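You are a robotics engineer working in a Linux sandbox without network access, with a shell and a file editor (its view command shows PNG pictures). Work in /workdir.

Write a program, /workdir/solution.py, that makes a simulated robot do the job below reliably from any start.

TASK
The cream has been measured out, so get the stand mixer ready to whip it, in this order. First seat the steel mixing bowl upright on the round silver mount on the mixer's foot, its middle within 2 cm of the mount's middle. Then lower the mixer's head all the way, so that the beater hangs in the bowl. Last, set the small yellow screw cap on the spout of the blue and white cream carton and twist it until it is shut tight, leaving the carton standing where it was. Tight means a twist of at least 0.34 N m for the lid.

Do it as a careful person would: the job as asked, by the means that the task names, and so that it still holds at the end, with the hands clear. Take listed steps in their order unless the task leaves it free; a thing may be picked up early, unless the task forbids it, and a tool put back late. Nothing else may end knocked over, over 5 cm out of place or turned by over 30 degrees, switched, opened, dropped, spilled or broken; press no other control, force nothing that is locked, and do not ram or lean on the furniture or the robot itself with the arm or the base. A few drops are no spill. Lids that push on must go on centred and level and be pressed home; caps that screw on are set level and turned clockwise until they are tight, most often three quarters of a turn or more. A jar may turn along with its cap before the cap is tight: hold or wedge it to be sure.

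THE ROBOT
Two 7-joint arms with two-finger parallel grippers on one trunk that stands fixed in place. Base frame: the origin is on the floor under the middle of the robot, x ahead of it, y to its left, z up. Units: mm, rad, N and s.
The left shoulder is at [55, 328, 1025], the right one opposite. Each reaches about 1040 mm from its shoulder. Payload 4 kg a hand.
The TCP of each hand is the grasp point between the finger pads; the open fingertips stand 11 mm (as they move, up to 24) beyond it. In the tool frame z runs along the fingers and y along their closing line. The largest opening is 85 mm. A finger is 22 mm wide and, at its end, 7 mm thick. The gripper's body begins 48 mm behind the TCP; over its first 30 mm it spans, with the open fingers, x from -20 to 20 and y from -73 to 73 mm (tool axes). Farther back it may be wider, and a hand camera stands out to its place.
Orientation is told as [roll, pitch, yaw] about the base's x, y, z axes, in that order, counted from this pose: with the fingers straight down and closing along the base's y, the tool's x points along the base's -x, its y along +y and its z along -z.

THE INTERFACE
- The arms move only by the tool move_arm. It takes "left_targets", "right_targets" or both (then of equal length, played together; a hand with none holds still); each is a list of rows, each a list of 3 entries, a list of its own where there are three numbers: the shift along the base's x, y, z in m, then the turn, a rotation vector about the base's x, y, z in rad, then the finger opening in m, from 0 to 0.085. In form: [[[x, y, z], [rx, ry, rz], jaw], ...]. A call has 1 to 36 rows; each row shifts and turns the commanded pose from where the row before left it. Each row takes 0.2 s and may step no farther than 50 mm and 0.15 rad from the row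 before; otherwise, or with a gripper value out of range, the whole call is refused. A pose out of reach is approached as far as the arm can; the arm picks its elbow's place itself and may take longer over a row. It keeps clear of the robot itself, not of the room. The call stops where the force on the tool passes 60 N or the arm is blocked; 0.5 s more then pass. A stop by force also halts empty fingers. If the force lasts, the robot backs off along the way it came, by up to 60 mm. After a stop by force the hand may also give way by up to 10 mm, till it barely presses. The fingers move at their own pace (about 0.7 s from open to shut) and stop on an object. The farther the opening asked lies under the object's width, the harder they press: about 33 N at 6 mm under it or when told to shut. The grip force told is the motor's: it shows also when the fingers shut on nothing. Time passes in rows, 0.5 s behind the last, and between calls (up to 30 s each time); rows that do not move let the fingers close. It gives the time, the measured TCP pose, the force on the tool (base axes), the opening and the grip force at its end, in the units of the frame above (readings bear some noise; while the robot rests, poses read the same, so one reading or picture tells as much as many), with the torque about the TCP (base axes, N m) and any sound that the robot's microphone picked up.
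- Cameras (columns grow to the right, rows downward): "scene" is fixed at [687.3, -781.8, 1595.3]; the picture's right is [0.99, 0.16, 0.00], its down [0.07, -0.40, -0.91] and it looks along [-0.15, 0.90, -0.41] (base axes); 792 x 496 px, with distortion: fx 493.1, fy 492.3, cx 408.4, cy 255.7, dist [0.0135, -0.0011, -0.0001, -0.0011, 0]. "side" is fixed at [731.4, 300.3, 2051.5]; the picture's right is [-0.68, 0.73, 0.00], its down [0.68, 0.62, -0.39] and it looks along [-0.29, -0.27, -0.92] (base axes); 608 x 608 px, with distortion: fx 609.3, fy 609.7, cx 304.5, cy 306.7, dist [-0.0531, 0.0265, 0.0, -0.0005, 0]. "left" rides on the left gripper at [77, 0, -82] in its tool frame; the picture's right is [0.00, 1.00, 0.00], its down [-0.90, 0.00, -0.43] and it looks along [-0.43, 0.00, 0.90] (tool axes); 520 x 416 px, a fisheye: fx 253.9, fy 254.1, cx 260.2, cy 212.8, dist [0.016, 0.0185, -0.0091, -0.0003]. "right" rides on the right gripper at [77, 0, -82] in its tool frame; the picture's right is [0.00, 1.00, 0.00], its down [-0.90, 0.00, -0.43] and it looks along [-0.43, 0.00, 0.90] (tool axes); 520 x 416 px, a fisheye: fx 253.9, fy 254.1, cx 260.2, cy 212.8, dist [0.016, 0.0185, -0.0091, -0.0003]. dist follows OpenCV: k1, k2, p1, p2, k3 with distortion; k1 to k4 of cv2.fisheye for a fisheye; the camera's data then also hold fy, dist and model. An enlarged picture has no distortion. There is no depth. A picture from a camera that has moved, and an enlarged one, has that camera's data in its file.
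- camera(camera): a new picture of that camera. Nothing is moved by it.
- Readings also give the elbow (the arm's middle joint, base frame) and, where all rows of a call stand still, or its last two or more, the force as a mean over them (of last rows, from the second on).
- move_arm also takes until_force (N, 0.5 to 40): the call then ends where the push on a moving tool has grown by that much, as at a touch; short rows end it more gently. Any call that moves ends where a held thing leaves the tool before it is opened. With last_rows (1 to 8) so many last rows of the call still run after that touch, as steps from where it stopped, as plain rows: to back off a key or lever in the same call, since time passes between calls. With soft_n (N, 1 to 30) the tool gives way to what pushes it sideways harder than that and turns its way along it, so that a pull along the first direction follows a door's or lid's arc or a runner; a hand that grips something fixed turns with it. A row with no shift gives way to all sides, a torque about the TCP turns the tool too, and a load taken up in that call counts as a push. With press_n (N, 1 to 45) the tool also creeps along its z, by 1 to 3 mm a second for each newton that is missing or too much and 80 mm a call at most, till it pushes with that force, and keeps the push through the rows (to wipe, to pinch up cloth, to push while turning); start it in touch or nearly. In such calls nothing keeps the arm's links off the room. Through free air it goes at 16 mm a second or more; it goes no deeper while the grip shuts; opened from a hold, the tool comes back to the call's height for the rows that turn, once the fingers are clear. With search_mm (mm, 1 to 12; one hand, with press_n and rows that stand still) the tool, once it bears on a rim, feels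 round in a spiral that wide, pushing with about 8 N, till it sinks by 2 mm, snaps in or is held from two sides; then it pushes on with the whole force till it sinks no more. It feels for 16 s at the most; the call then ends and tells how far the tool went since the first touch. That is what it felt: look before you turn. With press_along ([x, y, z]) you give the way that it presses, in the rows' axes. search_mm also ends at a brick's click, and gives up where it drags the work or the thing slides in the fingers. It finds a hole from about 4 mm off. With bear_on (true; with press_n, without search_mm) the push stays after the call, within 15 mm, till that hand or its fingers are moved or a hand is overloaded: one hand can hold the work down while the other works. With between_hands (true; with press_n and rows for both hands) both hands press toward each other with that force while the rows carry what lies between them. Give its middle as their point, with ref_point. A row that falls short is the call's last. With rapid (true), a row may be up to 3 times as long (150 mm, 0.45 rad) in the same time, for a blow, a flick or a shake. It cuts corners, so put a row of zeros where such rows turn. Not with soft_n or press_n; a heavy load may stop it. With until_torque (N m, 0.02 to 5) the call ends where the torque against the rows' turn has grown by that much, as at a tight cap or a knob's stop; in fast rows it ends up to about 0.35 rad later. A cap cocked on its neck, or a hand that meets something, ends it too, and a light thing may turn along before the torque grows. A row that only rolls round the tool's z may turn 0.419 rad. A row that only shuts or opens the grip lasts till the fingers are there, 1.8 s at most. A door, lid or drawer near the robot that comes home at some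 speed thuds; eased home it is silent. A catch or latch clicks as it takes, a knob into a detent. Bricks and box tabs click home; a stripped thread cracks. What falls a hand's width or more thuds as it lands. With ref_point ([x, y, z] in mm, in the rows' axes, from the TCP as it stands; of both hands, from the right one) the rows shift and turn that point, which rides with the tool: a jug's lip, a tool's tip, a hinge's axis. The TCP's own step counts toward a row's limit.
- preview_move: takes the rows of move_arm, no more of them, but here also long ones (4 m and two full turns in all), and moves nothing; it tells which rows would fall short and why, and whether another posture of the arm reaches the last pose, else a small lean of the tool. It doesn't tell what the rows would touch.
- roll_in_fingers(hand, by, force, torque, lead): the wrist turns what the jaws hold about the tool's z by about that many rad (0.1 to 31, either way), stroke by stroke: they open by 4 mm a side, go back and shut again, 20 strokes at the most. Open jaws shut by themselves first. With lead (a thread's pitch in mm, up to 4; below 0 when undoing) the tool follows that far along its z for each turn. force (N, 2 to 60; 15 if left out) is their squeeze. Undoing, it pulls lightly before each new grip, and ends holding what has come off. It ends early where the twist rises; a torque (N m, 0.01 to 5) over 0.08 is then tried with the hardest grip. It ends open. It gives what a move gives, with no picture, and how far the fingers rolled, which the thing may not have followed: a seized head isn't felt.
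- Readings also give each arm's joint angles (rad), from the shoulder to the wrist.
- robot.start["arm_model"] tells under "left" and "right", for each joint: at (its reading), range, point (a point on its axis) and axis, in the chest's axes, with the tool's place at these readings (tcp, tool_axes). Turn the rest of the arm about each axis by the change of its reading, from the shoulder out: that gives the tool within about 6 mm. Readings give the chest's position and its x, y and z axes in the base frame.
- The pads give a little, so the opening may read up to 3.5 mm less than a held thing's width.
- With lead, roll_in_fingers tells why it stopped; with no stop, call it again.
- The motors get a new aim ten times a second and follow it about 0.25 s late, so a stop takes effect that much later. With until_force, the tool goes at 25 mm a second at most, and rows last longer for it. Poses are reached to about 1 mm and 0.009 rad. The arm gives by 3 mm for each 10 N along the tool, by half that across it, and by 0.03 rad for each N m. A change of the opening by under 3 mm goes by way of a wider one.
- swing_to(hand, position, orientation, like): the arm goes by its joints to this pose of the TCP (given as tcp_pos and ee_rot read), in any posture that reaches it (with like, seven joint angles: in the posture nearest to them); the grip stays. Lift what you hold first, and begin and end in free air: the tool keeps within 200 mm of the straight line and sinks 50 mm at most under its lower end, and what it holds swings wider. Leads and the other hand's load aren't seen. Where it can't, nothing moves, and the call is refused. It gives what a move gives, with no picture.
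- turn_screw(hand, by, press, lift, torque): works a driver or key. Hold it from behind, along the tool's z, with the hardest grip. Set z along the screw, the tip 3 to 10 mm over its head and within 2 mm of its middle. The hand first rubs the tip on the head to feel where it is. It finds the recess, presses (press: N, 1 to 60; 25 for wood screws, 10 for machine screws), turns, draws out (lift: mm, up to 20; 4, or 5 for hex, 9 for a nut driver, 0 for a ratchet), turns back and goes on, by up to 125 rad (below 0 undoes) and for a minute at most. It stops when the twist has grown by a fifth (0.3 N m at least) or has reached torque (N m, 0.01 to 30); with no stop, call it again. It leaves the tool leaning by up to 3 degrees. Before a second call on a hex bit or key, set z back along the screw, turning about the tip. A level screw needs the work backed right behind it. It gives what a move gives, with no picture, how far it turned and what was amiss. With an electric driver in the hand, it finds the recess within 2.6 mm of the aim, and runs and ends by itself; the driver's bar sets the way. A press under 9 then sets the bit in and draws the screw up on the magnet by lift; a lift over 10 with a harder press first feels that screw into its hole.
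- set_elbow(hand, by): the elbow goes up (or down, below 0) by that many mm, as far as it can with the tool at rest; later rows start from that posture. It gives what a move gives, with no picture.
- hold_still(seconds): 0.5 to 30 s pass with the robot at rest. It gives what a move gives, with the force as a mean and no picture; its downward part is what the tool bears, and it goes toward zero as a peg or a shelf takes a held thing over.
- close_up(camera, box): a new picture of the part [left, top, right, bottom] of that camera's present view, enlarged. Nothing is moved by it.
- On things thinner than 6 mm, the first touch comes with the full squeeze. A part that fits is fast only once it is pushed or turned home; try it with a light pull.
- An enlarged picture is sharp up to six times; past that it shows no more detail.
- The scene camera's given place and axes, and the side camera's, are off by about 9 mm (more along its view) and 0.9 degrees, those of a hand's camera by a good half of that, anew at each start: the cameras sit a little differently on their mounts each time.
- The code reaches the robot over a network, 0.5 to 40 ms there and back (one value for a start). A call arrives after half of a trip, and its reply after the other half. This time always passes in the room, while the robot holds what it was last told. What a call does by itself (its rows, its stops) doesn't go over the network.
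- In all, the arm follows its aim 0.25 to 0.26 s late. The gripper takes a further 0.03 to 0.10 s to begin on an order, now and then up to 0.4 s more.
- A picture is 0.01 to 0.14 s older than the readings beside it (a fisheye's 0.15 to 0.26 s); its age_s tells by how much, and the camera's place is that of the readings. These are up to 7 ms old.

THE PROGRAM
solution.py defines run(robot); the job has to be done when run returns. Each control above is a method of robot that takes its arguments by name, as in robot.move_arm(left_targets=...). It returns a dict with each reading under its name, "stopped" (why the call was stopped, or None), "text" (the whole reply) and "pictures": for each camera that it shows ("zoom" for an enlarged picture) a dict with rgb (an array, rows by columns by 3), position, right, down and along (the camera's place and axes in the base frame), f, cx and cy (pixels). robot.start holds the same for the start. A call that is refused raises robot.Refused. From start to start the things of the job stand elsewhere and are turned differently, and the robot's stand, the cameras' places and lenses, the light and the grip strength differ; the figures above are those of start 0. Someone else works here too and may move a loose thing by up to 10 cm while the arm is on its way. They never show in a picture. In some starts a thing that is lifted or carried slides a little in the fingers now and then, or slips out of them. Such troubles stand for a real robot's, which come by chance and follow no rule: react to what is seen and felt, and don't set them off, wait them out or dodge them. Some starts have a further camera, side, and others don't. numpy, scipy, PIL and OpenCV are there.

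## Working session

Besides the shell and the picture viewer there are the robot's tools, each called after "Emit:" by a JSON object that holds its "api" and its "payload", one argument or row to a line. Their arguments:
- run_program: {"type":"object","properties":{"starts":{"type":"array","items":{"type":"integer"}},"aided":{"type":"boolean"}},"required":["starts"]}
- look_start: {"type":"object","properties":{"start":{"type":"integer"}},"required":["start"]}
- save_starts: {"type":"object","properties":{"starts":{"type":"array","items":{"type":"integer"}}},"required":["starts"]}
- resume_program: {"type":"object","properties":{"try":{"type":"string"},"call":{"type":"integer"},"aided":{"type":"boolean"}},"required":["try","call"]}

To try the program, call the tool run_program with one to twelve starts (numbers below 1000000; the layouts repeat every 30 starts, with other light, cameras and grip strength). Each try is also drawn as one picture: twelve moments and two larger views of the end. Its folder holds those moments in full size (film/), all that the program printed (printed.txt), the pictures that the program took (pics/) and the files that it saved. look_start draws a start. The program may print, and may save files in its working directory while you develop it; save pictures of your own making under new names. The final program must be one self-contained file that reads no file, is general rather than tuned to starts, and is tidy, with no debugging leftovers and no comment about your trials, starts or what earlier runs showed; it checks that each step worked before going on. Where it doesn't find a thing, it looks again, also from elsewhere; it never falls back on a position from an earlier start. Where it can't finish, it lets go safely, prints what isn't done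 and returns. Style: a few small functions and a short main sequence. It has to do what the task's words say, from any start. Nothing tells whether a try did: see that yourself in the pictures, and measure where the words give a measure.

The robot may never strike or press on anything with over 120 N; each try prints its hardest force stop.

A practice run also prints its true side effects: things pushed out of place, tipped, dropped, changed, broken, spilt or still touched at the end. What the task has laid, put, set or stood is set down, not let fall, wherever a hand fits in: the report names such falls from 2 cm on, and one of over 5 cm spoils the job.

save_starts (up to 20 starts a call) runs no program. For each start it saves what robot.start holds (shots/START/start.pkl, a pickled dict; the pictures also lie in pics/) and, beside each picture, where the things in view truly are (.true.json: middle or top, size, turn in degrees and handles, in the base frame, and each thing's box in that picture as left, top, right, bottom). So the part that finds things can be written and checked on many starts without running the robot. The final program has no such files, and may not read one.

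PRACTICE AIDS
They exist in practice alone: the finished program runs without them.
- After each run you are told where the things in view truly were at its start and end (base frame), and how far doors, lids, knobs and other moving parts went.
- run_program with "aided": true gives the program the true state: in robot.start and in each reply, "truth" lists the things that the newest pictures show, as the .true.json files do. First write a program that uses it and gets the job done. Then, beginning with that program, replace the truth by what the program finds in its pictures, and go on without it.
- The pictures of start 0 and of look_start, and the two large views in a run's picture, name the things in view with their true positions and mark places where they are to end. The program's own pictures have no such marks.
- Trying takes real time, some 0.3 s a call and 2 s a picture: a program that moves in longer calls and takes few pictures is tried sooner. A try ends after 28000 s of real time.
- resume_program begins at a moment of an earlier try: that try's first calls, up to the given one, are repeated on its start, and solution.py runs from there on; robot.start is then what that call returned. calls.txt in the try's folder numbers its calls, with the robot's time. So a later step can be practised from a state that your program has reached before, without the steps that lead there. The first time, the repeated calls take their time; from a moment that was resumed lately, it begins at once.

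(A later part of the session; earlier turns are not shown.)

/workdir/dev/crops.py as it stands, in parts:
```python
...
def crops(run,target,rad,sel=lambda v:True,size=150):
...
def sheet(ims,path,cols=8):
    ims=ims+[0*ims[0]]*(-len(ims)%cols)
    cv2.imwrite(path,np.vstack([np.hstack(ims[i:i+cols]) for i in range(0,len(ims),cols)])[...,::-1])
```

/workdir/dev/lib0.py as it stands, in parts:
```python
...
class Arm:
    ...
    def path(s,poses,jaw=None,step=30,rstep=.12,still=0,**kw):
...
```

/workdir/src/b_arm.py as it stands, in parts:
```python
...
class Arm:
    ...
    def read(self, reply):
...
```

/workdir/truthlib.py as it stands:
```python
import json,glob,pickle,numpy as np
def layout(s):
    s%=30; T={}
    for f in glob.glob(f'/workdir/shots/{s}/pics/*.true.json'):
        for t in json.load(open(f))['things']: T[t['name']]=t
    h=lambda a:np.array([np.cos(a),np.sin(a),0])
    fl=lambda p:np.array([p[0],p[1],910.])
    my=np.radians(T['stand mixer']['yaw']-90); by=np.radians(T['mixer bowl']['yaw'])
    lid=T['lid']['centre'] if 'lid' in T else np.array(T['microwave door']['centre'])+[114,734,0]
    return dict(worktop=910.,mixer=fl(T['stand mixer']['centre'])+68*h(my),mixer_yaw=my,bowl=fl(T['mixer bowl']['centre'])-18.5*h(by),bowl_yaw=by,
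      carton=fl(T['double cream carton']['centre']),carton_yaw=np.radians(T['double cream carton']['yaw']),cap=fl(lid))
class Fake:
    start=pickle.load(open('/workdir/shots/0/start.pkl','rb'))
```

```bash
cd /workdir && cat src/f_steps.py; cat build.sh; cat dev/trace.py; cat dev/ed.py
```

```text
# ---------------------------------------------------------------- the steps

def survey(kitchen):
    """Look over the worktop with both hands, fit their cameras and find the things."""
    views, shots = [], []
    for arm in kitchen.arms:
        views += photograph(arm, [(40, 150, 260, 330), (260, 150, 480, 330)])
        arm.move(arm.pos + [-90, 0, 60], jaw=5, step=25, rest=0)
    for lookout, arm in product(LOOKOUTS[:3], kitchen.arms):
        arm.swing(arm.posture(*arm.lookout(*lookout)))
        shots.append(overview(arm))
    kitchen.worktop = calibrate(kitchen.arms, sum(shots, views))
    kitchen.search(["mixer", "bowl", "carton", "cap"], shots)
    kitchen.fence_off()


def pinch_bowl(kitchen, arm, *grasp):
    pos, rot = rim_grasp(kitchen.bowl, *grasp)
    above = (kitchen.worktop + 90 - kitchen.bowl[2]) * UP
    arm.grip(RIM_JAW)
    arm.travel(pos + above, rot, kitchen.solids())
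    kitchen.confirm("bowl")
    for height in (45, 0):
        arm.glide(*rim_grasp(kitchen.bowl + height * UP, *grasp))
    arm.grip(0)


def carry_bowl(kitchen, arm, heading, via, last_heading, *hold):
    """Lift the bowl and bring it over the mount; if it meets something, set it back."""
    stops = [(kitchen.bowl * LEVEL + kitchen.worktop * UP, heading),
             *zip(np.linspace(via, kitchen.mixer, 6), np.linspace(heading, last_heading, 6))]
    way_back = [(arm.pos + 20 * UP, arm.rot)]
    try:
        for place, turned in stops:
            arm.glide(*rim_grasp(place + CARRY_HEIGHT * UP, turned, *hold))
            way_back.insert(0, (arm.pos, arm.rot))
            if arm.force[2] > -BOWL_WEIGHT / 2:
                break
        else:
            return
    except Failed:
        arm.follow(way_back, until_force=15)
        arm.touch_down(20)
    raise Failed("the bowl did not get to the mount")


def set_bowl_down(arm, place, *grasp):
    """The bowl hangs askew from its rim: feel by how much, land its low edge, then roll it level."""
    pos, rot = rim_grasp(place, *grasp)
    arm.touch_down(arm.pos[2] - pos[2] + 3)
    sag, inward = arm.pos[2] - pos[2], (place - pos) * LEVEL / BOWL_RADIUS
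    landing = pos + sag * UP + 0.9 * min(sag, 14) * inward
    arm.follow([(arm.pos + 5 * UP, rot), (landing + 5 * UP, rot)], step=4)
    arm.follow([(landing, rot), (pos, rot)], step=2, until_force=16)


def leave_bowl(kitchen, arm):
    """Let go of the bowl on the mount and see where it stands."""
    arm.grip(RIM_JAW)
    arm.glide(arm.pos * LEVEL + (kitchen.worktop + MOUNT_HEIGHT + BOWL_HEIGHT + 30) * UP)
    kitchen.bowl = kitchen.mixer + MOUNT_HEIGHT * UP
    kitchen.park(arm, ACROSS)
    kitchen.confirm("bowl", 40)


def seat_bowl(kitchen):
    kitchen.find("mixer", "bowl", "carton")
    mount = kitchen.mixer + MOUNT_HEIGHT * UP
    arm = min(kitchen.arms, key=lambda arm: norm(arm.shoulder - kitchen.bowl))
    kitchen.park(arm.other, ACROSS)
    grasp = plan_bowl_release(kitchen, arm)
    if kitchen.bowl_offset() > 40:
        heading, via = plan_bowl_pick(kitchen, arm, *grasp)
        pinch_bowl(kitchen, arm, heading, *grasp[1:])
        carry_bowl(kitchen, arm, heading, via, *grasp)
        set_bowl_down(arm, mount, *grasp)
        kitchen.yaws["bowl"] += grasp[0] - heading
        leave_bowl(kitchen, arm)
    if kitchen.bowl_offset() > 7:
        pinch_bowl(kitchen, arm, *grasp)
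        arm.move(*rim_grasp(mount, *grasp), step=2, until_force=15)
        leave_bowl(kitchen, arm)
    if kitchen.bowl_offset() > 12:
        raise Failed("the bowl is not in the middle of the mount")
    print(f"The bowl is seated, {kitchen.bowl_offset():.0f} mm from the mount's middle.")


def lower_head(kitchen):
    arm, grasp = plan_head(kitchen)
    kitchen.park(arm.other)
    poses = [bar_grasp(kitchen, angle, *grasp) for angle in np.linspace(kitchen.head_angle, 0.02, 12)]
    pos, rot = poses[0]
    arm.grip(BAR_JAW)
    arm.travel(pos - 55 * rot[:, 2], rot, kitchen.solids())
    arm.glide(pos - 6 * rot[:, 2], rot)
    arm.grip(14)
    if arm.follow(poses, until_force=20):
        raise Failed("the head meets something on its way down")
    shut = arm.touch_down(30, force=12) and arm.pos[2] < poses[-1][0][2]
    arm.move(arm.pos + 3 * UP, jaw=BAR_JAW)
    arm.move(arm.pos - 55 * arm.rot[:, 2])
    if not shut:
        raise Failed("the head did not come down with the hand")
    kitchen.head_angle = 0
    kitchen.park(arm)
    print("The head is down.")


def hold_carton(kitchen, arm, hold):
    """Grip the carton low on its sides, while the other hand watches from above."""
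    for back in (60, 0):
        kitchen.confirm("carton")
        arm.glide(*carton_grasp(kitchen, *hold, back))
    kitchen.confirm("carton")
    arm.grip(0)
    if arm.opening < 2 * CARTON_HALF - 10:
        raise Failed("the carton is not in the hand")


def take_cap(kitchen, arm, heading, tilt):
    """Pinch the cap and lift it; returns its place in the tool's frame."""
    arm.grip(CAP_JAW)
    arm.travel(*cap_grasp(kitchen.cap + HOVER * UP, heading, tilt), kitchen.solids("worktop"))
    kitchen.confirm("cap")
    arm.glide(*cap_grasp(kitchen.cap + 16 * UP, heading, tilt))
    kitchen.confirm("cap")
    pos, rot = cap_grasp(kitchen.cap, heading, tilt)
    arm.move(pos + 13 * UP, rot)
    if not arm.touch_down(22) or arm.pos[2] > pos[2] + 4:
        raise Failed("the fingers did not get down round the cap")
    arm.move(pos * LEVEL + (arm.pos[2] + 3) * UP, rot)
    arm.grip(0)
    held = (kitchen.cap - arm.pos) @ arm.rot
    arm.glide(pos + HOVER * UP, rot)
    if abs(arm.opening - 2 * CAP_RADIUS) > 4:
        raise Failed("the cap did not come up with the hand")
    return held


def carry_cap(kitchen, arm, first, last, tilt):
    """Carry the cap level, low and slowly from one place and heading to another."""
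    def pose(nodes):
        return cap_grasp(100 * nodes[..., :3], nodes[..., 3], tilt)

    ahead = bearing(kitchen.carton - arm.shoulder)
    ends = [[*place / 100, ahead + wrap(heading - ahead)] for place, heading in (first, last)]
    limits = np.min(ends, 0) - [1, 1, 0, 1], np.max(ends, 0) + [1, 1, 0.2, 1]
    for node in arm.route(ends, 0.5, limits, kitchen.solids(), 12, lambda nodes: arm.posture(*pose(nodes))):
        arm.glide(*pose(node))


def cap_pose(cap, held, heading, tilt):
    rot = aim(heading, tilt)
    return cap - rot @ held, rot


def set_cap(kitchen, arm, held, heading, tilt):
    """Rest the cap on the spout's rim to learn how it lies in the fingers, then let it sink on."""
    kitchen.confirm("carton")
    rim = kitchen.carton + SPOUT_TOP * UP
    arm.move(*cap_pose(rim + 12 * UP - 6 * toward(heading), held, heading, tilt))
    arm.touch_down(20, force=2)
    kitchen.cap = rim - 6 * toward(heading)
    kitchen.confirm("cap")
    held, rim_height = (kitchen.cap - arm.pos) @ arm.rot, arm.pos[2]
    arm.move(arm.pos + 4 * UP)
    for _ in range(2):
        arm.move(*cap_pose(rim + 4 * UP, held, heading, tilt))
    arm.touch_down(14, force=3)
    if arm.pos[2] > rim_height - 3:
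        arm.follow([], rest=5, press_n=6, press_along=[0, 0, -1], search_mm=4)
    if arm.pos[2] > rim_height - 2.5:
        raise Failed("the cap did not go onto the spout")
    kitchen.cap = arm.pos + arm.rot @ held


def tighten_cap(arm, cap, tilt, heading, stroke):
    """Turn the cap clockwise in small steps, with a light press; returns the twist and the turn."""
    pos, rot = cap_grasp(cap, heading, tilt)
    held, twists, angle = (cap - pos) @ rot, [0], 0
    while len(twists) * TWIST_STEP < 4 * pi:
        arm.grip(CAP_JAW)
        arm.follow([cap_grasp(cap, heading - back, tilt) for back in np.linspace(angle, 0, 8)], step=20)
        arm.move(pos, rot)
        free = arm.load(4)[1][2]
        arm.grip(0)
        for angle in np.arange(TWIST_STEP, stroke, TWIST_STEP):
            eased = arm.pos + arm.rot @ held + (arm.force - 4 * UP) / 10
            if arm.move(*cap_pose(eased, held, heading - angle, tilt)) or arm.opening < CAP_RADIUS:
                raise Failed("the cap is not between the fingers")
            twists.append((arm.torque if twists[-1] < 0.15 else arm.load()[1])[2] - free)
            if min(twists[-2:]) > TIGHT + 0.03:
                return twists[-1], len(twists) * TWIST_STEP
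    raise Failed("the cap does not get tight")


def cap_carton(kitchen):
    kitchen.find("carton", "cap")
    arm, pick_heading, (tilt, heading, stroke), hold = plan_cap(kitchen)
    waiting, source = carton_wait(kitchen, *hold), kitchen.cap
    kitchen.park(arm)
    arm.grip(CAP_JAW)
    arm.other.grip(85)
    arm.other.travel(*waiting, kitchen.solids())
    held = None if kitchen.cap_on_spout() else take_cap(kitchen, arm, pick_heading, tilt)
    lifted, hover = (source + HOVER * UP, pick_heading), (kitchen.carton + CAP_CARRIED * UP - 35 * toward(heading), heading)
    try:
        if held is None:
            arm.travel(*cap_grasp(*hover, tilt), kitchen.solids())
        else:
            carry_cap(kitchen, arm, lifted, hover, tilt)
        hold_carton(kitchen, arm.other, hold)
        if held is not None:
            set_cap(kitchen, arm, held, heading, tilt)
        held, kitchen.cap[2] = None, kitchen.worktop + CAP_SEATED - 2
        twist, turned = tighten_cap(arm, kitchen.cap, tilt, heading, stroke)
    finally:
        arm.grip(CAP_JAW if held is None else 0)
        arm.move(arm.pos + HOVER * UP)
        arm.other.grip(85)
        arm.other.move(*waiting)
        if held is not None and arm.opening > CAP_HEIGHT / 2:
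            kitchen.cap = source
            carry_cap(kitchen, arm, hover, lifted, tilt)
            arm.touch_down(HOVER + 10)
    print(f"The cap is tight: {twist:.2f} N m after {np.degrees(turned):.0f} degrees.")


def let_go(kitchen):
    """Open both hands and take them out of the way."""
    for arm in sorted(kitchen.arms, key=lambda arm: -arm.chain(arm.joints)[1][2]):
        if arm.jaw < arm.opening - 1:
            arm.grip(min(arm.opening + 20, 85))
        kitchen.park(arm)


def attempt(step, kitchen, troubles, tries=4):
    for _ in range(tries):
        try:
            step(kitchen)
            return True
        except troubles as trouble:
            print(f"Trouble: {trouble}")
        if step is not let_go and kitchen.worktop is not None:
            attempt(let_go, kitchen, troubles, 2)
    return False


def run(robot):
    kitchen = Kitchen(robot)
    for step in (survey, seat_bowl, lower_head, cap_carton, let_go):
        if not attempt(step, kitchen, (Failed, robot.Refused)):
            return
#!/bin/bash
cd /workdir; cat src/[a-f]_*.py > solution.py; [ "$1" = final ] || cat dev/trace.py >> solution.py; python -m py_compile solution.py


# ---- development tracing
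import pickle as _pk, sys as _sys, time as _time
np.set_printoptions(precision=1,suppress=True,linewidth=250)
_log=open('trace.txt','w'); _views=[]
def _say(*a): print(*a,file=_log,flush=True)
def _where():
    f=_sys._getframe(2); o=[]
    while f and f.f_code.co_name!='run':
        if f.f_code.co_name[0] not in '<_': o.append(f.f_code.co_name)
        f=f.f_back
    return '/'.join([n for n in o[::-1] if n not in('follow','attempt')][1:4])
class _Robot:
    def __init__(s,r): s.r=r; s.start=r.start; s.Refused=r.Refused; s.n=0
    def __getattr__(s,name):
        def _call(**k):
            s.n+=1
            try: r=getattr(s.r,name)(**k)
            except s.r.Refused as e: _say(f'#{s.n} {name} REFUSED {e}',{a:np.round(b,2).tolist() for a,b in k.items() if a in ('position','like')}); raise
            for t in r.get('truth',[]): _T[t['name']]=t
            h=k.get('hand') or ('left' if 'left_targets' in k else 'right' if 'right_targets' in k else None)
            if h:
                ex=[l[:170] for l in r['text'].split('\n') if not l.startswith(('left_','right_','chest','clock','left joints','right joints'))]
                _say(f"#{s.n} {r['clock']} {h[0]} {_where()} {np.array(r[h+'_tcp_pos'])} F{np.array(r[h+'_wrist_force'])} T{r[h+'_ft_torque']} o{r[h+'_opening']} g{r[h+'_gripper_force']}",*ex,*([r[h+'_joint angles']] if name=='swing_to' else []))
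            return r
        return _call
_T={}
_names={'bowl':'mixer bowl','mixer':'stand mixer','carton':'double cream carton','cap':'lid'}
_match=match
def match(name,shots,centre,reach,yaws,cell):
    r=_match(name,shots,centre,reach,yaws,cell); t=_T.get(_names.get(name)); e=''
    if t:
        p=np.array(t['centre']); y=radians(t['yaw'])
        p=p+(68*toward(y-pi/2) if name=='mixer' else -18.5*toward(y) if name=='bowl' else 0)
        e=f"err{(r[1]-p)[:2]} true z{p[2]} yaw{t['yaw']} tilt{t['tilt']}"
    _say(f'   see {name} {shots[0][0].arm.name[0] if len(shots)==1 and shots[0] else ""} {r[0]:.2f} {r[1]} {np.degrees(r[2]):.0f}',e)
    return r
_photograph=photograph
def photograph(arm,boxes):
    v=_photograph(arm,boxes)
    _views.extend((arm.robot.n,arm.name,_where(),x.rgb,x.pos,x.axes,x.lens,arm.pos,arm.rot,dict(_T)) for x in v); return v
def _wrap(name,fmt):
    f=globals()[name]
    def _g(*a,**k):
        r=f(*a,**k); _say('  ',name,fmt(r,*a)); return r
    globals()[name]=_g
_D=lambda x:np.round(np.degrees(x))
_wrap('calibrate',lambda r,arms,v:f'{r:.1f} {arms[0].camera_error} {arms[1].camera_error}')
_wrap('best',lambda i,what,ease,*a:f'{what} ease {ease[i]:.0f}')
_wrap('plan_bowl_release',lambda r,*a:f'{_D(r[:2])} {r[2]}')
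_wrap('plan_bowl_pick',lambda r,*a:f'{_D(r[0])} {r[1]}')
_wrap('plan_head',lambda r,*a:f'{r[0].name} {np.array(r[1])}')
_wrap('plan_cap',lambda r,*a:f'{r[0].name} {_D(r[1])} twist {_D(r[2])} hold {_D(r[3][:2])} {r[3][2]}')
_load=Arm.load
def _l(s,count=3):
    r=_load(s,count)
    if count>1: _say(f'   load {s.name[0]} F{r[0]} T{np.round(r[1]*100)} other T{np.round(np.array(s.robot.last[s.other.name+"_ft_torque"])*100) if 0 else ""}')
    return r
Arm.load=_l
_Failed=Failed.__init__
Failed.__init__=lambda s,m:(_say('!! FAILED',m),_Failed(s,m))[1]
_run=run
def run(robot):
    for t in robot.start.get('truth',[]): _T[t['name']]=t
    try: _run(_Robot(robot))
    finally: _pk.dump(_views,open('views.pkl','wb'))
def sub(p,*pairs):
    s=open(p).read()
    for a,b in pairs:
        assert a in s,(p,a); s=s.replace(a,b)
    open(p,'w').write(s)
def cut(p,a,b,new):
    s=open(p).read(); i=s.index(a); j=s.index(b,i) if b else len(s); open(p,'w').write(s[:i]+new+s[j:])
A,B,C,D,E,F=(f'/workdir/src/{n}.py' for n in 'a_head b_arm c_see d_world e_plan f_steps'.split())
```

```bash
cd /workdir && ls runs | tail -15; grep -h "see carton" runs/021_start129/trace.txt | head -30; cat tr.sh; cat dev/sum.py; cat dry.sh; wc dry.py; cat dev/crops.py; cat exp.sh dev/resume.py
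```

```text
020_start94
020_start97
020_start98
021_start121
021_start123
021_start125
021_start126
021_start129
021_start130
021_start132
021_start133
021_start134
021_start135
021_start138
021_start139
   see carton  0.49 [676.  270.  910.3] 10 err[0. 1.] true z976.0 yaw-74.0 tilt0
   see carton  0.18 [673.2 267.6 910.3] 15 err[-2.8 -1.4] true z976.0 yaw-74.0 tilt0
   see carton l 0.53 [675.2 269.6 910.3] -40 err[-0.8  0.6] true z976.0 yaw-74.0 tilt0
   see carton l 0.21 [674.4 268.8 910.3] -33 err[-1.6 -0.2] true z976.0 yaw-74.0 tilt0
   see carton l 0.46 [674.4 270.8 910.3] -30 err[-1.6  1.8] true z976.0 yaw-74.0 tilt0
   see carton l 0.19 [673.6 270.4 910.3] -33 err[-2.4  1.4] true z976.0 yaw-74.0 tilt0
   see carton l 0.73 [675.6 268.4 910.3] 20 err[-0.4 -0.6] true z976.0 yaw-74.0 tilt0
   see carton l 0.29 [676.8 269.6 910.3] 15 err[0.8 0.6] true z976.0 yaw-74.0 tilt0
   see carton l 0.71 [674.8 267.6 910.3] 20 err[-1.2 -1.4] true z976.0 yaw-74.0 tilt0
   see carton l 0.29 [677.2 270.  910.3] 15 err[1.2 1. ] true z976.0 yaw-74.0 tilt0
   see carton  0.00 [665.2 258.  910.3] -40 err[-10.8 -11. ] true z976.0 yaw-74.0 tilt0
   see carton l 0.73 [675.2 268.  910.3] 20 err[-0.8 -1. ] true z976.0 yaw-74.0 tilt0
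   see carton l 0.30 [676.8 269.6 910.3] 15 err[0.8 0.6] true z976.0 yaw-74.0 tilt0
   see carton  0.00 [664.8 257.6 910.3] -40 err[-12.2 -13.4] true z976.0 yaw-74.0 tilt0
   see carton l 0.72 [676.8 269.6 910.3] 20 err[-0.2 -1.4] true z976.0 yaw-74.0 tilt0
   see carton l 0.30 [678.  271.6 910.3] 17 err[1.  0.6] true z976.0 yaw-74.0 tilt0
#!/bin/bash
# tr.sh dir from_pattern [to_pattern]
grep -v 'swing\|park/' /workdir/runs/$1/trace.txt | sed -n "/$2/,/${3:-zzzz}/p" | sed -E 's/stopped in row ([0-9]+) \([a-z]+ hand\): the force on the tool changed.*/TOUCH\1/; s/ +/ /g; s/\[ /[/g; s/ other T//; s/ g[0-9.-]+//; s/\/move//' | cut -c1-${W:-200}
import sys,re,glob,pickle,numpy as np
sys.path[:0]=['/workdir']
from truthlib import *
np.set_printoptions(precision=0,suppress=True)
for d in sorted(glob.glob(f'/workdir/runs/{sys.argv[1]}_start*'),key=lambda d:int(d.split('start')[1])):
    s=int(d.split('start')[1]); L=layout(s); t=open(d+'/trace.txt').read(); o=[]
    for n,thr in (('bowl',.45),('carton',.4),('cap',.45),('mixer',.6)):
        P=[np.array(re.findall(r'-?[\d.]+',m[1]),float) for m in re.findall(rf'see {n} [lr]? ([\d.]+) \[(.*?)\]',t) if float(m[0])>thr]
        P=[p for p in P if p[2]<920]; last=L[n]
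        for p in P:
            if np.linalg.norm(p-last)>10: o.append(f'{n}→{(p-L[n])[:2]}'); last=p
    z=lambda pat:[float(m.split()[-1]) for m in re.findall(pat+r'[a-z_/]* \[(.*?)\]',t)]
    o.append('sag'+str(np.array(z('set_bowl_down/touch_down'))-1085))
    o.append('cap'+str([round(v-1069,1) for v in z(r' set_cap(?:/touch_down[a-z/]*)?(?= )')]))
    o.append(f"ref{t.count('REFUSED')} jolt{len(re.findall('glide.*stopped',t))}")
    print(s,f'({s%30})',*o,*[f'[{m}]' for m in re.findall('!! FAILED (.*)',t)])
cd /workdir; export OMP_NUM_THREADS=1 OPENBLAS_NUM_THREADS=1; (python dry.py $1 $(seq 0 14) > my/d1.txt & python dry.py $1 $(seq 15 29) > my/d2.txt; wait); cat my/d1.txt my/d2.txt | tr -s ' '
  58  224 3985 dry.py
import sys,pickle,numpy as np,cv2
def crops(run,target,rad,sel=lambda v:True,size=150):
    out=[]
    for v in pickle.load(open(f'/workdir/runs/{run}/views.pkl','rb')):
        n,arm,where,rgb,pos,axes,lens=v[:7]
        t=np.array(target(v) if callable(target) else target,float)
        c=axes.T@(t-pos)
        if c[2]<=0 or not sel(v): continue
        p=(lens@c)[:2]/c[2]; r=rad*lens[0,0]/c[2]
        if (p<0).any() or p[0]>rgb.shape[1] or p[1]>rgb.shape[0]: continue
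        s=size/2/r; im=cv2.warpAffine(rgb,np.array([[s,0,size/2-s*p[0]],[0,s,size/2-s*p[1]]]),(size,size),flags=cv2.INTER_AREA)
        cv2.putText(im,f'{run[9:]} {n}{arm[0]}',(2,12),0,.4,(255,255,255)); out.append(im)
    return out
def sheet(ims,path,cols=8):
    ims=ims+[0*ims[0]]*(-len(ims)%cols)
    cv2.imwrite(path,np.vstack([np.hstack(ims[i:i+cols]) for i in range(0,len(ims),cols)])[...,::-1])
#!/bin/bash
cd /workdir; cat src/[a-f]_*.py dev/trace.py dev/resume.py dev/exp.py > solution.py; python -m py_compile solution.py


# ---- resumed experiments
def resumed(robot, **known):
    R=_Robot(robot)
    s0=_pk.load(open('/workdir/shots/0/start.pkl','rb'))
    R.start={**{k:s0[k] for k in ('arm_model','chest position')},**robot.hold_still(seconds=0.5)}
    k=Kitchen(R); k.__dict__.update(known); return k
def state(k,tag='',look=True):
    l,r=k.arms; rs=[l.robot.hold_still(seconds=0.5) for _ in range(3)]
    l.read(rs[-1]); r.read(rs[-1])
    if look: l.robot.camera(camera='right')
    m=lambda key:np.mean([x[key] for x in rs],0)
    tr=' '.join(f"{n[-3:]}{_T[n]['centre']}y{_T[n]['yaw']}t{_T[n]['tilt']}" for n in('lid','double cream carton') if n in _T) if look else ''
    print(tag,f"h{np.degrees(bearing(l.rot[:,0])):.1f} z{l.pos[2]} F{m('left_wrist_force')} Tz{m('left_ft_torque')[2]:.2f} o{l.opening} | r Tz{m('right_ft_torque')[2]:.2f} o{r.opening} g{rs[-1]['right_gripper_force']}",tr.replace('.0','').replace(' ',''))
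```

```bash
cd /workdir && for d in runs/021_*; do echo $d; grep -h "see carton" $d/trace.txt | awk 'NR%2==0' | head -9 | cut -c14-130; done | head -120; cat dry.py
```

```text
runs/021_start121
  0.72 [180.  572.  909.9] 40 err[ 1. -1.] true z976.0 yaw-53.0 tilt0
 l 0.79 [180.4 573.6 909.9] 40 err[1.4 0.6] true z976.0 yaw-53.0 tilt0
 l 0.14 [192.4 562.8 909.9] 40 err[ 13.4 -10.2] true z976.0 yaw-53.0 tilt0
  0.08 [224.  518.  909.9] 0 err[ 45. -55.] true z976.0 yaw-53.0 tilt0
  0.35 [180.  574.  909.9] 40 err[1. 1.] true z976.0 yaw-53.0 tilt0
  0.29 [178.8 571.6 909.9] 37 err[-0.2 -1.4] true z976.0 yaw-53.0 tilt0
 l 0.32 [179.2 573.2 909.9] 45 err[0.2 0.2] true z976.0 yaw-53.0 tilt0
 l 0.32 [179.2 573.2 909.9] 45 err[0.2 0.2] true z976.0 yaw-53.0 tilt0
 l 0.80 [179.2 573.2 909.9] 40 err[0.2 0.2] true z976.0 yaw-53.0 tilt0
runs/021_start123
  0.30 [464.  212.  909.5] 0 err[ 3. -2.] true z976.0 yaw-91.0 tilt0
 r 0.74 [460.  214.  909.5] 0 err[-1.  0.] true z976.0 yaw-91.0 tilt0
 l 0.79 [460.8 212.8 909.5] 0 err[-0.2 -1.2] true z976.0 yaw-91.0 tilt0
 r 0.61 [461.6 214.4 909.5] 0 err[0.6 0.4] true z976.0 yaw-91.0 tilt0
 r 0.63 [461.6 213.2 909.5] 0 err[ 0.6 -0.8] true z976.0 yaw-91.0 tilt0
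  0.00 [449.6 201.2 909.5] -40 err[-11.4 -12.8] true z976.0 yaw-91.0 tilt0
 r 0.24 [461.2 213.2 909.5] 0 err[ 0.2 -0.8] true z976.0 yaw-91.0 tilt0
 r 0.64 [461.2 215.2 909.5] 0 err[ 0.2 -0.8] true z976.0 yaw-86.0 tilt0
runs/021_start125
  0.30 [507.6 263.2 910.6] 43 err[-1.4 -2.8] true z976.0 yaw133.0 tilt0
 l 0.34 [507.2 265.2 910.6] 43 err[-1.8 -0.8] true z976.0 yaw133.0 tilt0
 l 0.28 [506.8 267.2 910.6] 47 err[-2.2  1.2] true z976.0 yaw133.0 tilt0
 l 0.34 [508.8 266.  910.6] 35 err[-0.2  0. ] true z976.0 yaw133.0 tilt0
 l 0.34 [508.4 266.  910.6] 43 err[-0.6  0. ] true z976.0 yaw133.0 tilt0
 l 0.82 [508.4 266.  910.6] 40 err[-0.6  0. ] true z976.0 yaw133.0 tilt0
  0.00 [496.4 254.  910.6] -40 err[-12.6 -13. ] true z976.0 yaw133.0 tilt0
 l 0.34 [508.4 266.8 910.6] 43 err[-0.6 -0.2] true z976.0 yaw133.0 tilt0
runs/021_start126
  0.22 [653.2 220.4 911.3] -25 err[-3.8 -0.6] true z976.0 yaw156.0 tilt0
 l 0.23 [659.2 221.6 911.3] -25 err[2.2 0.6] true z976.0 yaw156.0 tilt0
 l 0.21 [653.2 223.6 911.3] -18 err[-3.8  2.6] true z976.0 yaw156.0 tilt0
 l 0.26 [657.6 221.6 911.3] -17 err[0.6 0.6] true z976.0 yaw156.0 tilt0
 l 0.26 [657.6 221.2 911.3] -17 err[0.6 0.2] true z976.0 yaw156.0 tilt0
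 l 0.73 [657.6 221.2 911.3] -20 err[0.6 0.2] true z976.0 yaw156.0 tilt0
  0.00 [645.6 209.6 911.3] -40 err[-11.4 -11.4] true z977.0 yaw155.0 tilt0
 l 0.26 [657.6 220.8 911.3] -17 err[ 0.6 -0.2] true z977.0 yaw155.0 tilt0
runs/021_start129
  0.18 [673.2 267.6 910.3] 15 err[-2.8 -1.4] true z976.0 yaw-74.0 tilt0
 l 0.21 [674.4 268.8 910.3] -33 err[-1.6 -0.2] true z976.0 yaw-74.0 tilt0
 l 0.19 [673.6 270.4 910.3] -33 err[-2.4  1.4] true z976.0 yaw-74.0 tilt0
 l 0.29 [676.8 269.6 910.3] 15 err[0.8 0.6] true z976.0 yaw-74.0 tilt0
 l 0.29 [677.2 270.  910.3] 15 err[1.2 1. ] true z976.0 yaw-74.0 tilt0
 l 0.73 [675.2 268.  910.3] 20 err[-0.8 -1. ] true z976.0 yaw-74.0 tilt0
  0.00 [664.8 257.6 910.3] -40 err[-12.2 -13.4] true z976.0 yaw-74.0 tilt0
 l 0.30 [678.  271.6 910.3] 17 err[1.  0.6] true z976.0 yaw-74.0 tilt0
runs/021_start130
  0.27 [503.6 244.4 910. ] -2 err[ 3.6 -1.6] true z976.0 yaw89.0 tilt0
 l 0.30 [500.8 246.4 910. ] 7 err[0.8 0.4] true z976.0 yaw89.0 tilt0
 l 0.32 [498.8 248.  910. ] -2 err[-1.2  2. ] true z976.0 yaw89.0 tilt0
 l 0.32 [498.8 248.  910. ] -2 err[-1.2  2. ] true z976.0 yaw89.0 tilt0
 r 0.29 [500.4 245.6 910. ] 7 err[ 0.4 -0.4] true z976.0 yaw89.0 tilt0
 r 0.29 [500.4 245.6 910. ] 5 err[ 0.4 -0.4] true z976.0 yaw89.0 tilt0
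 r 0.73 [500.4 245.6 910. ] 0 err[ 0.4 -0.4] true z976.0 yaw89.0 tilt0
  0.00 [488.4 233.6 910. ] -40 err[-12.6 -12.4] true z976.0 yaw90.0 tilt0
 r 0.28 [501.2 245.6 910. ] 7 err[ 0.2 -0.4] true z976.0 yaw90.0 tilt0
runs/021_start132
  0.19 [686.4 262.4 910.1] 27 err[ 3.4 -0.6] true z976.0 yaw-63.0 tilt0
 l 0.27 [682.4 262.8 910.1] 27 err[-0.6 -0.2] true z976.0 yaw-63.0 tilt0
 l 0.24 [682.4 263.6 910.1] -23 err[-0.6  0.6] true z976.0 yaw-63.0 tilt0
 l 0.32 [684.  263.2 910.1] 27 err[1.  0.2] true z976.0 yaw-63.0 tilt0
 l 0.32 [684.  263.2 910.1] 27 err[1.  0.2] true z976.0 yaw-63.0 tilt0
 l 0.77 [684.  263.2 910.1] 30 err[1.  0.2] true z976.0 yaw-63.0 tilt0
  0.00 [672.  251.2 910.1] -40 err[-11.  -11.8] true z976.0 yaw-63.0 tilt0
 l 0.33 [684.  263.2 910.1] 27 err[1.  0.2] true z976.0 yaw-63.0 tilt0
runs/021_start133
  0.24 [550.4 320.4 910.4] -13 err[3.4 2.4] true z976.0 yaw-13.0 tilt0
 l 0.30 [546.8 318.4 910.4] -5 err[-0.2  0.4] true z976.0 yaw-13.0 tilt0
 l 0.24 [545.6 321.2 910.4] -13 err[-1.4  3.2] true z976.0 yaw-13.0 tilt0
 l 0.29 [547.2 317.2 910.4] -13 err[ 0.2 -0.8] true z976.0 yaw-13.0 tilt0
 l 0.30 [547.2 317.2 910.4] -13 err[ 0.2 -0.8] true z976.0 yaw-13.0 tilt0
 l 0.74 [547.2 317.2 910.4] -10 err[ 0.2 -0.8] true z976.0 yaw-13.0 tilt0
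  0.00 [535.2 305.2 910.4] -40 err[-11.8 -11.8] true z976.0 yaw-18.0 tilt0
 l 0.30 [547.2 316.  910.4] -18 err[ 0.2 -1. ] true z976.0 yaw-18.0 tilt0
runs/021_start134
  0.35 [513.6  96.  910.3] 22 err[-1.4  0. ] true z976.0 yaw-158.0 tilt0
 l 0.37 [514.   94.8 910.3] 22 err[-1.  -1.2] true z976.0 yaw-158.0 tilt0
 l 0.36 [514.   96.8 910.3] 22 err[-1.   0.8] true z976.0 yaw-158.0 tilt0
 l 0.36 [515.6  95.2 910.3] 15 err[ 0.6 -0.8] true z976.0 yaw-158.0 tilt0
 l 0.36 [515.6  95.2 910.3] 15 err[ 0.6 -0.8] true z976.0 yaw-158.0 tilt0
 l 0.86 [515.6  95.2 910.3] 20 err[ 0.6 -0.8] true z976.0 yaw-158.0 tilt0
  0.00 [503.6  83.6 910.3] -40 err[-11.4 -11.4] true z976.0 yaw-157.0 tilt0
 l 0.37 [516.   94.8 910.3] 23 err[ 1.  -0.2] true z976.0 yaw-157.0 tilt0
runs/021_start135
  0.30 [448.4  34.8 910.3] 5 err[-1.6  1.8] true z976.0 yaw-174.0 tilt0
 l 0.34 [450.   33.2 910.3] -2 err[0.  0.2] true z976.0 yaw-174.0 tilt0
 l 0.32 [449.2  34.8 910.3] 7 err[-0.8  1.8] true z976.0 yaw-174.0 tilt0
 l 0.32 [450.   32.  910.3] 0 err[ 0. -1.] true z976.0 yaw-174.0 tilt0
 l 0.32 [449.6  32.  910.3] 0 err[-0.4 -1. ] true z976.0 yaw-174.0 tilt0
 l 0.79 [449.6  32.  910.3] 0 err[-0.4 -1. ] true z976.0 yaw-174.0 tilt0
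  0.00 [437.6  19.6 910.3] -40 err[-12.4 -12.4] true z976.0 yaw-175.0 tilt0
 l 0.32 [450.   31.2 910.3] 5 err[ 0.  -0.8] true z976.0 yaw-175.0 tilt0
runs/021_start138
  0.26 [418.4  63.2 911.1] 7 err[ 3.4 -1.8] true z976.0 yaw97.0 tilt0
 l 0.25 [413.2  65.6 911.1] 7 err[-1.8  0.6] true z976.0 yaw97.0 tilt0
 l 0.22 [417.2  68.  911.1] 7 err[2.2 3. ] true z976.0 yaw97.0 tilt0
 l 0.28 [418.   66.  911.1] 7 err[3. 1.] true z976.0 yaw97.0 tilt0
 l 0.28 [418.   66.  911.1] 7 err[3. 1.] true z976.0 yaw97.0 tilt0
 l 0.70 [416.   66.  911.1] 0 err[1. 1.] true z976.0 yaw97.0 tilt0
  0.00 [406.   54.  911.1] -40 err[ -9. -10.] true z976.0 yaw101.0 tilt0
 l 0.28 [418.   65.6 911.1] 12 err[3.  1.6] true z976.0 yaw101.0 tilt0
runs/021_start139
  0.31 [617.2 192.4 910.5] 33 err[0.2 0.4] true z976.0 yaw-138.0 tilt0
 l 0.32 [617.2 192.4 910.5] 35 err[0.2 0.4] true z976.0 yaw-138.0 tilt0
 l 0.28 [616.  194.  910.5] 43 err[-1.  2.] true z976.0 yaw-138.0 tilt0
 l 0.39 [617.2 192.  910.5] 35 err[0.2 0. ] true z976.0 yaw-138.0 tilt0
 l 0.39 [617.2 192.  910.5] 35 err[0.2 0. ] true z976.0 yaw-138.0 tilt0
 l 0.86 [617.2 192.  910.5] 40 err[0.2 0. ] true z976.0 yaw-138.0 tilt0
  0.00 [605.2 180.4 910.5] -40 err[-11.8 -11.6] true z977.0 yaw-142.0 tilt0
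 l 0.39 [616.8 191.2 910.5] 37 err[0.8 0.2] true z977.0 yaw-150.0 tilt0
import sys,time,glob
from truthlib import *
exec(''.join(open(f).read() for f in sorted(glob.glob('/workdir/src/[a-f]_*.py'))))
np.set_printoptions(precision=0,suppress=True)
log=[]; D=lambda x:np.round(np.degrees(x)).astype(int)
def put(a,pos,rot): a.pos,a.rot,a.joints=pos,rot,a.posture(pos,rot)
def follow(a,poses,jaw=None,**k):
    if jaw is not None: a.jaw=jaw; a.opening=jaw if jaw else {'pinch_bowl':6,'hold_carton':57}.get(sys._getframe(2).f_code.co_name,27)
    a.force=-7*(a.opening==6)*UP
    for p in poses:
        g0=min(a.gap(a.posture(q,p[1]),a.opening,a.other.balls(a.other.joints,a.other.opening)) for q in np.linspace(a.pos,p[0],6)) if np.allclose(a.rot,p[1],atol=.01) else 99
        if a.opening==27 and (c:=a.clearance(a.posture(*p),27,K.solids('worktop','spout','carton')))<3: log.append(f'CAP{c:.0f}')
        if a.opening==27 and p[0][2]>1130: log.append(f'HIGH{p[0][2]:.0f}')
        if g0<5: log.append(f'gap{g0:.0f}')
        put(a,*p); g=a.gap(a.joints,a.opening,a.other.balls(a.other.joints,a.other.opening))
        if g<5: log.append(f'GAP{g:.0f}')
        if norm(a.chain(a.joints)[2]-a.pos)>1: log.append('REACH')
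def swing(a,j): a.joints=j; a.pos,a.rot=a.chain(j)[2:]
Arm.follow,Arm.swing=follow,swing
Arm.load=lambda a,n=3:np.array([[0,0,-7*(a.opening==6)],[0,0,0]])
def td(a,depth,force=4):
    w=sys._getframe(1).f_code.co_name
    put(a,a.pos-{'set_bowl_down':depth-15,'lower_head':8,'take_cap':14,'set_cap':12 if depth==20 else 8.5}.get(w,5)*UP,a.rot); return True
Arm.touch_down=td
Kitchen.glance=lambda *a:True
def tighten_cap(arm,cap,tilt,heading,stroke): put(arm,*cap_grasp(cap,heading-stroke,tilt)); return .5,5
_b=best
def best(what,ease,cost,enough=20):
    i=_b(what,ease,cost,enough); log.append(f'{what[:4]}{ease[i]:.0f}'); return i
_r=Arm.route
def route(a,ends,spread,limits,solids,margin=30,postures=np.asarray):
    o=a.other.balls(a.other.joints,a.other.opening); room=lambda n:np.minimum(a.clearance(j:=postures(n),a.opening,solids),a.gap(j,a.opening,o))
    try: r=_r(a,ends,spread,limits,solids,margin,postures)
    except Failed: log.append(f'ends{room(np.array(ends))}'); raise
    P=[ends[0],*r]; m=min(room(np.linspace(p,q,40)).min() for p,q in zip(P,P[1:]))
    if m<margin/2: log.append(f'ROUTE:{sys._getframe(2).f_code.co_name}:{m:.0f}{room(np.array(ends))}')
    return r
Arm.route=route
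for nm,fm in dict(plan_bowl_release=lambda r:f'{D(r[:2])}{r[2]:+.0f}',plan_head=lambda r:f'{r[0].name[0]}{D(r[1][0])},{r[1][1]}',plan_cap=lambda r:f'{r[0].name[0]}{D(r[1])}{D(r[2])}h{D(r[3][:2])}{r[3][2]:.0f} a{D(wrap(4*(K.yaws["carton"]-r[3][0]))/4)}').items():
    def mk(f,fm):
        def g(*a): r=f(*a); log.append(fm(r)) if fm(r) not in log else log.pop(); return r
        return g
    globals()[nm]=mk(globals()[nm],fm)
_print=print; print=lambda *a:0
def dry(s,seed=0):
    global K; K=k=Kitchen(Fake); L=layout(s); k.__dict__.update(L); k.yaws={n:L[n+'_yaw'] for n in('mixer','bowl','carton')}; k.fence_off(); log.clear(); t=time.time()
    if seed:
        rng=np.random.default_rng(seed*100+s); n=rng.choice(['bowl','carton','cap']); p0=L[n]; ax=euler('Z',L['bowl_yaw']-pi/2)
        for _ in range(200):
            p=p0+rng.uniform(50,100)*toward(rng.uniform(0,7)); r={'bowl':100,'carton':45,'cap':20}[n]; w=(p-L['cap'])@ax+[720,240,0]
            if distance(p+30*UP,k.solids('worktop',n,*{'bowl':['handle','unseen'],'carton':['spout'],'cap':[]}[n]))>r+10 and 400+r*.7<w[0]<980 and w[1]<335 and np.hypot(max(592-w[0],0),max(w[1]+307,0))>r and (n=='cap' or norm(p-L['cap'])>r+20): setattr(k,n,p); log.append(f'{n}{(p-p0)[:2]}'); break
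    for a in k.arms: put(a,*a.lookout(*ACROSS)); a.opening=a.jaw=5
    try:
        for st in (seat_bowl,lower_head,cap_carton,let_go): st(k); log.append('|')
    except Failed as e: log.append('FAIL '+str(e))
    _print(s,*log,f'{time.time()-t:.0f}s',flush=True)
if __name__=='__main__':
    for s in (map(int,sys.argv[2:]) if sys.argv[2:] else range(30)): dry(s,int(sys.argv[1]))
```

```bash
cd /workdir && cat > my/c1.py <<'E'
import sys; sys.path[:0]=['/workdir','/workdir/dev']
from crops import *
ims=[]
for r in ('021_start129','021_start132','021_start126'):
    c=crops(r,lambda v:v[9]['double cream carton']['centre'] if 'double cream carton' in v[9] else [0,0,0],95,size=170)
    ims+=(c+[0*c[0]]*16)[:14]
sheet(ims,'my/cartons.png',7)
E
python my/c1.py; cat truthlib.py
```

```text
import json,glob,pickle,numpy as np
def layout(s):
    s%=30; T={}
    for f in glob.glob(f'/workdir/shots/{s}/pics/*.true.json'):
        for t in json.load(open(f))['things']: T[t['name']]=t
    h=lambda a:np.array([np.cos(a),np.sin(a),0])
    fl=lambda p:np.array([p[0],p[1],910.])
    my=np.radians(T['stand mixer']['yaw']-90); by=np.radians(T['mixer bowl']['yaw'])
    lid=T['lid']['centre'] if 'lid' in T else np.array(T['microwave door']['centre'])+[114,734,0]
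    return dict(worktop=910.,mixer=fl(T['stand mixer']['centre'])+68*h(my),mixer_yaw=my,bowl=fl(T['mixer bowl']['centre'])-18.5*h(by),bowl_yaw=by,
      carton=fl(T['double cream carton']['centre']),carton_yaw=np.radians(T['double cream carton']['yaw']),cap=fl(lid))
class Fake:
    start=pickle.load(open('/workdir/shots/0/start.pkl','rb'))
```

View /workdir/my/cartons.png

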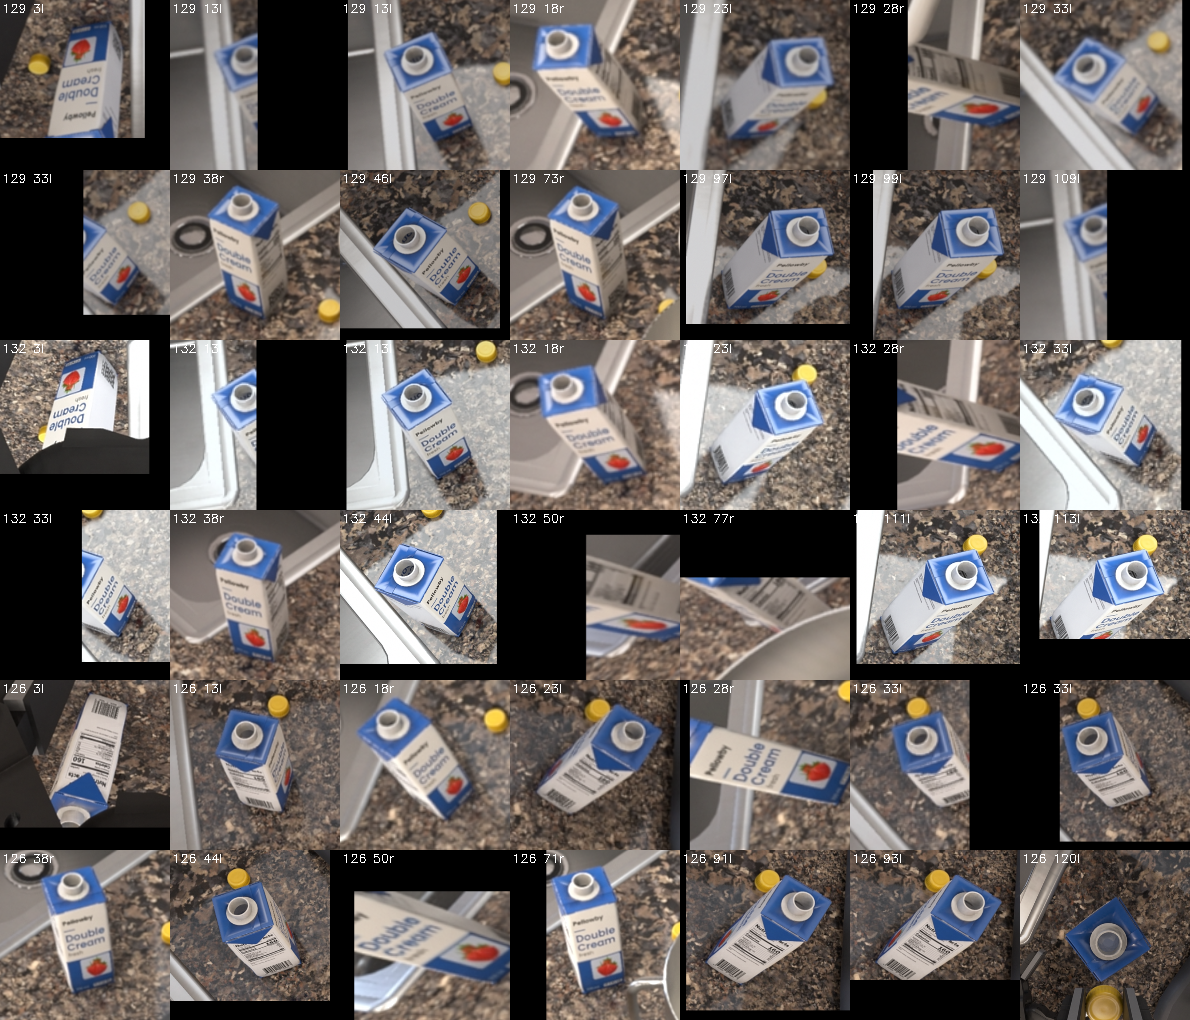

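```bash
cd /workdir && cat > my/y1.py <<'E'
import re,glob,numpy as np
for d in sorted(glob.glob('/workdir/runs/0[12]*_start*/trace.txt')):
    t=open(d).read(); m=re.findall(r'see carton ([lr]?) ([\d.]+) \[.*?\] (-?\d+) err.*?yaw(-?[\d.]+)',t)
    o=[];i=0
    while i<len(m)-1:
        if float(m[i][1])>=.38:
            e=(float(m[i+1][2])-float(m[i+1][3])+45)%90-45; o.append(f'{m[i][0] or "S"}{e:+.0f}({m[i][1][1:]})'); i+=2
        else: i+=1
    if o: print(d[14:-10],*o)
E
python my/y1.py
```

```text
011_start0 S+0(.46) l+0(.53)
014_start0 S+0(.56) l+0(.69)
015_start0 S+0(.56) l+0(.69) l+0(.63) l+1(.69) l+0(.69) l+1(.69)
016_start0 S+0(.53) l+0(.66) l+0(.60) l+0(.75) l+0(.75) l+0(.75) l-1(.76)
018_start16 S-1(.73) l+6(.81) l+1(.65) l+1(.64) l-1(.85) l-1(.85) l+1(.85) l+0(.84)
018_start30 S+0(.62) l+1(.72) l+0(.69) l+8(.75) l+8(.77) l+1(.78) l+0(.76)
018_start32 S+1(.46) l+1(.53) l+1(.53) l+9(.71) l+9(.73) l+9(.73) l+9(.72)
018_start33 S+1(.77) r-1(.69) l-1(.79) r-6(.56) r-4(.56) l-44(.40) l+42(.40) l+0(.53) l+0(.55) l+0(.54)
020_start101 S-14(.54) l+36(.48) l-1(.57) l-8(.82) l-8(.84) l-6(.84) l+6(.84)
020_start107 S+0(.55) l+8(.54) l+0(.44) l-8(.63) l-8(.64) l-8(.65) l-8(.64)
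020_start111 S+1(.73) l+4(.74) l+1(.72) l+1(.72) l+4(.75) l-3(.76) l-3(.76) l+4(.76) l+0(.55) l+0(.55)
020_start115 S+3(.49) l+5(.53) l+0(.49) l-7(.75) l-7(.78) l-7(.78) l-7(.76) l+1(.50) l+6(.75) l+6(.77) l+6(.77) l+7(.78)
020_start116 S+0(.70) l+0(.65) l+0(.62) l-7(.85) l-7(.87) l-2(.87) l-3(.86)
020_start118 S+0(.73) l-7(.60) l-5(.78) l-5(.78) l+7(.84) l+7(.86) l+7(.86) l+8(.84)
020_start94 S+0(.45) l-12(.50) S-2(.44) S-2(.43) l-8(.76) l-8(.76) l-8(.76) l-8(.76)
020_start97 S-1(.60) l-1(.61) l-1(.52) l+3(.78) l+1(.78) l+1(.78) l+2(.75)
020_start98 S+0(.55) l+9(.62) l+0(.58) l+0(.58) l+0(.57) l+7(.84) l+0(.84) l+0(.84) l-1(.84)
021_start121 S+0(.72) l+0(.79) S+0(.72) l+8(.79) l+8(.80) l+0(.80) l+1(.79)
021_start123 S+1(.76) r-1(.74) l-1(.79) r-4(.61) r-4(.63) r+1(.63) r-4(.64)
021_start125 S+0(.79) l+0(.81) l+4(.68) l-8(.81) l+0(.81) l+0(.82) l+0(.82)
021_start126 S-1(.60) l-1(.60) l+6(.52) l+7(.72) l+7(.72) l+7(.73) l+8(.71)
021_start129 S-1(.49) l+41(.53) l+41(.46) l-1(.73) l-1(.71) l-1(.73) l+1(.72)
021_start130 S-1(.72) l+8(.83) l-1(.83) l-1(.82) r+8(.73) r+6(.73) r+6(.73) r+7(.72)
021_start132 S+0(.52) l+0(.64) l+40(.51) l+0(.76) l+0(.77) l+0(.77) l+0(.77)
021_start133 S+0(.68) l+8(.73) l+0(.57) l+0(.72) l+0(.74) l+0(.74) l+0(.76)
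021_start134 S+0(.82) l+0(.85) l+0(.77) l-7(.85) l-7(.86) l-2(.86) l+0(.84)
021_start135 S-1(.82) l-8(.84) l+1(.73) l-6(.78) l-6(.79) l-1(.79) l+0(.78)
021_start138 S+0(.63) l+0(.67) l+0(.50) l+0(.70) l+0(.70) l+0(.70) l+1(.71)
021_start139 S-9(.72) l-7(.77) l+1(.72) l-7(.85) l-7(.86) l+0(.86) l+7(.86)
```

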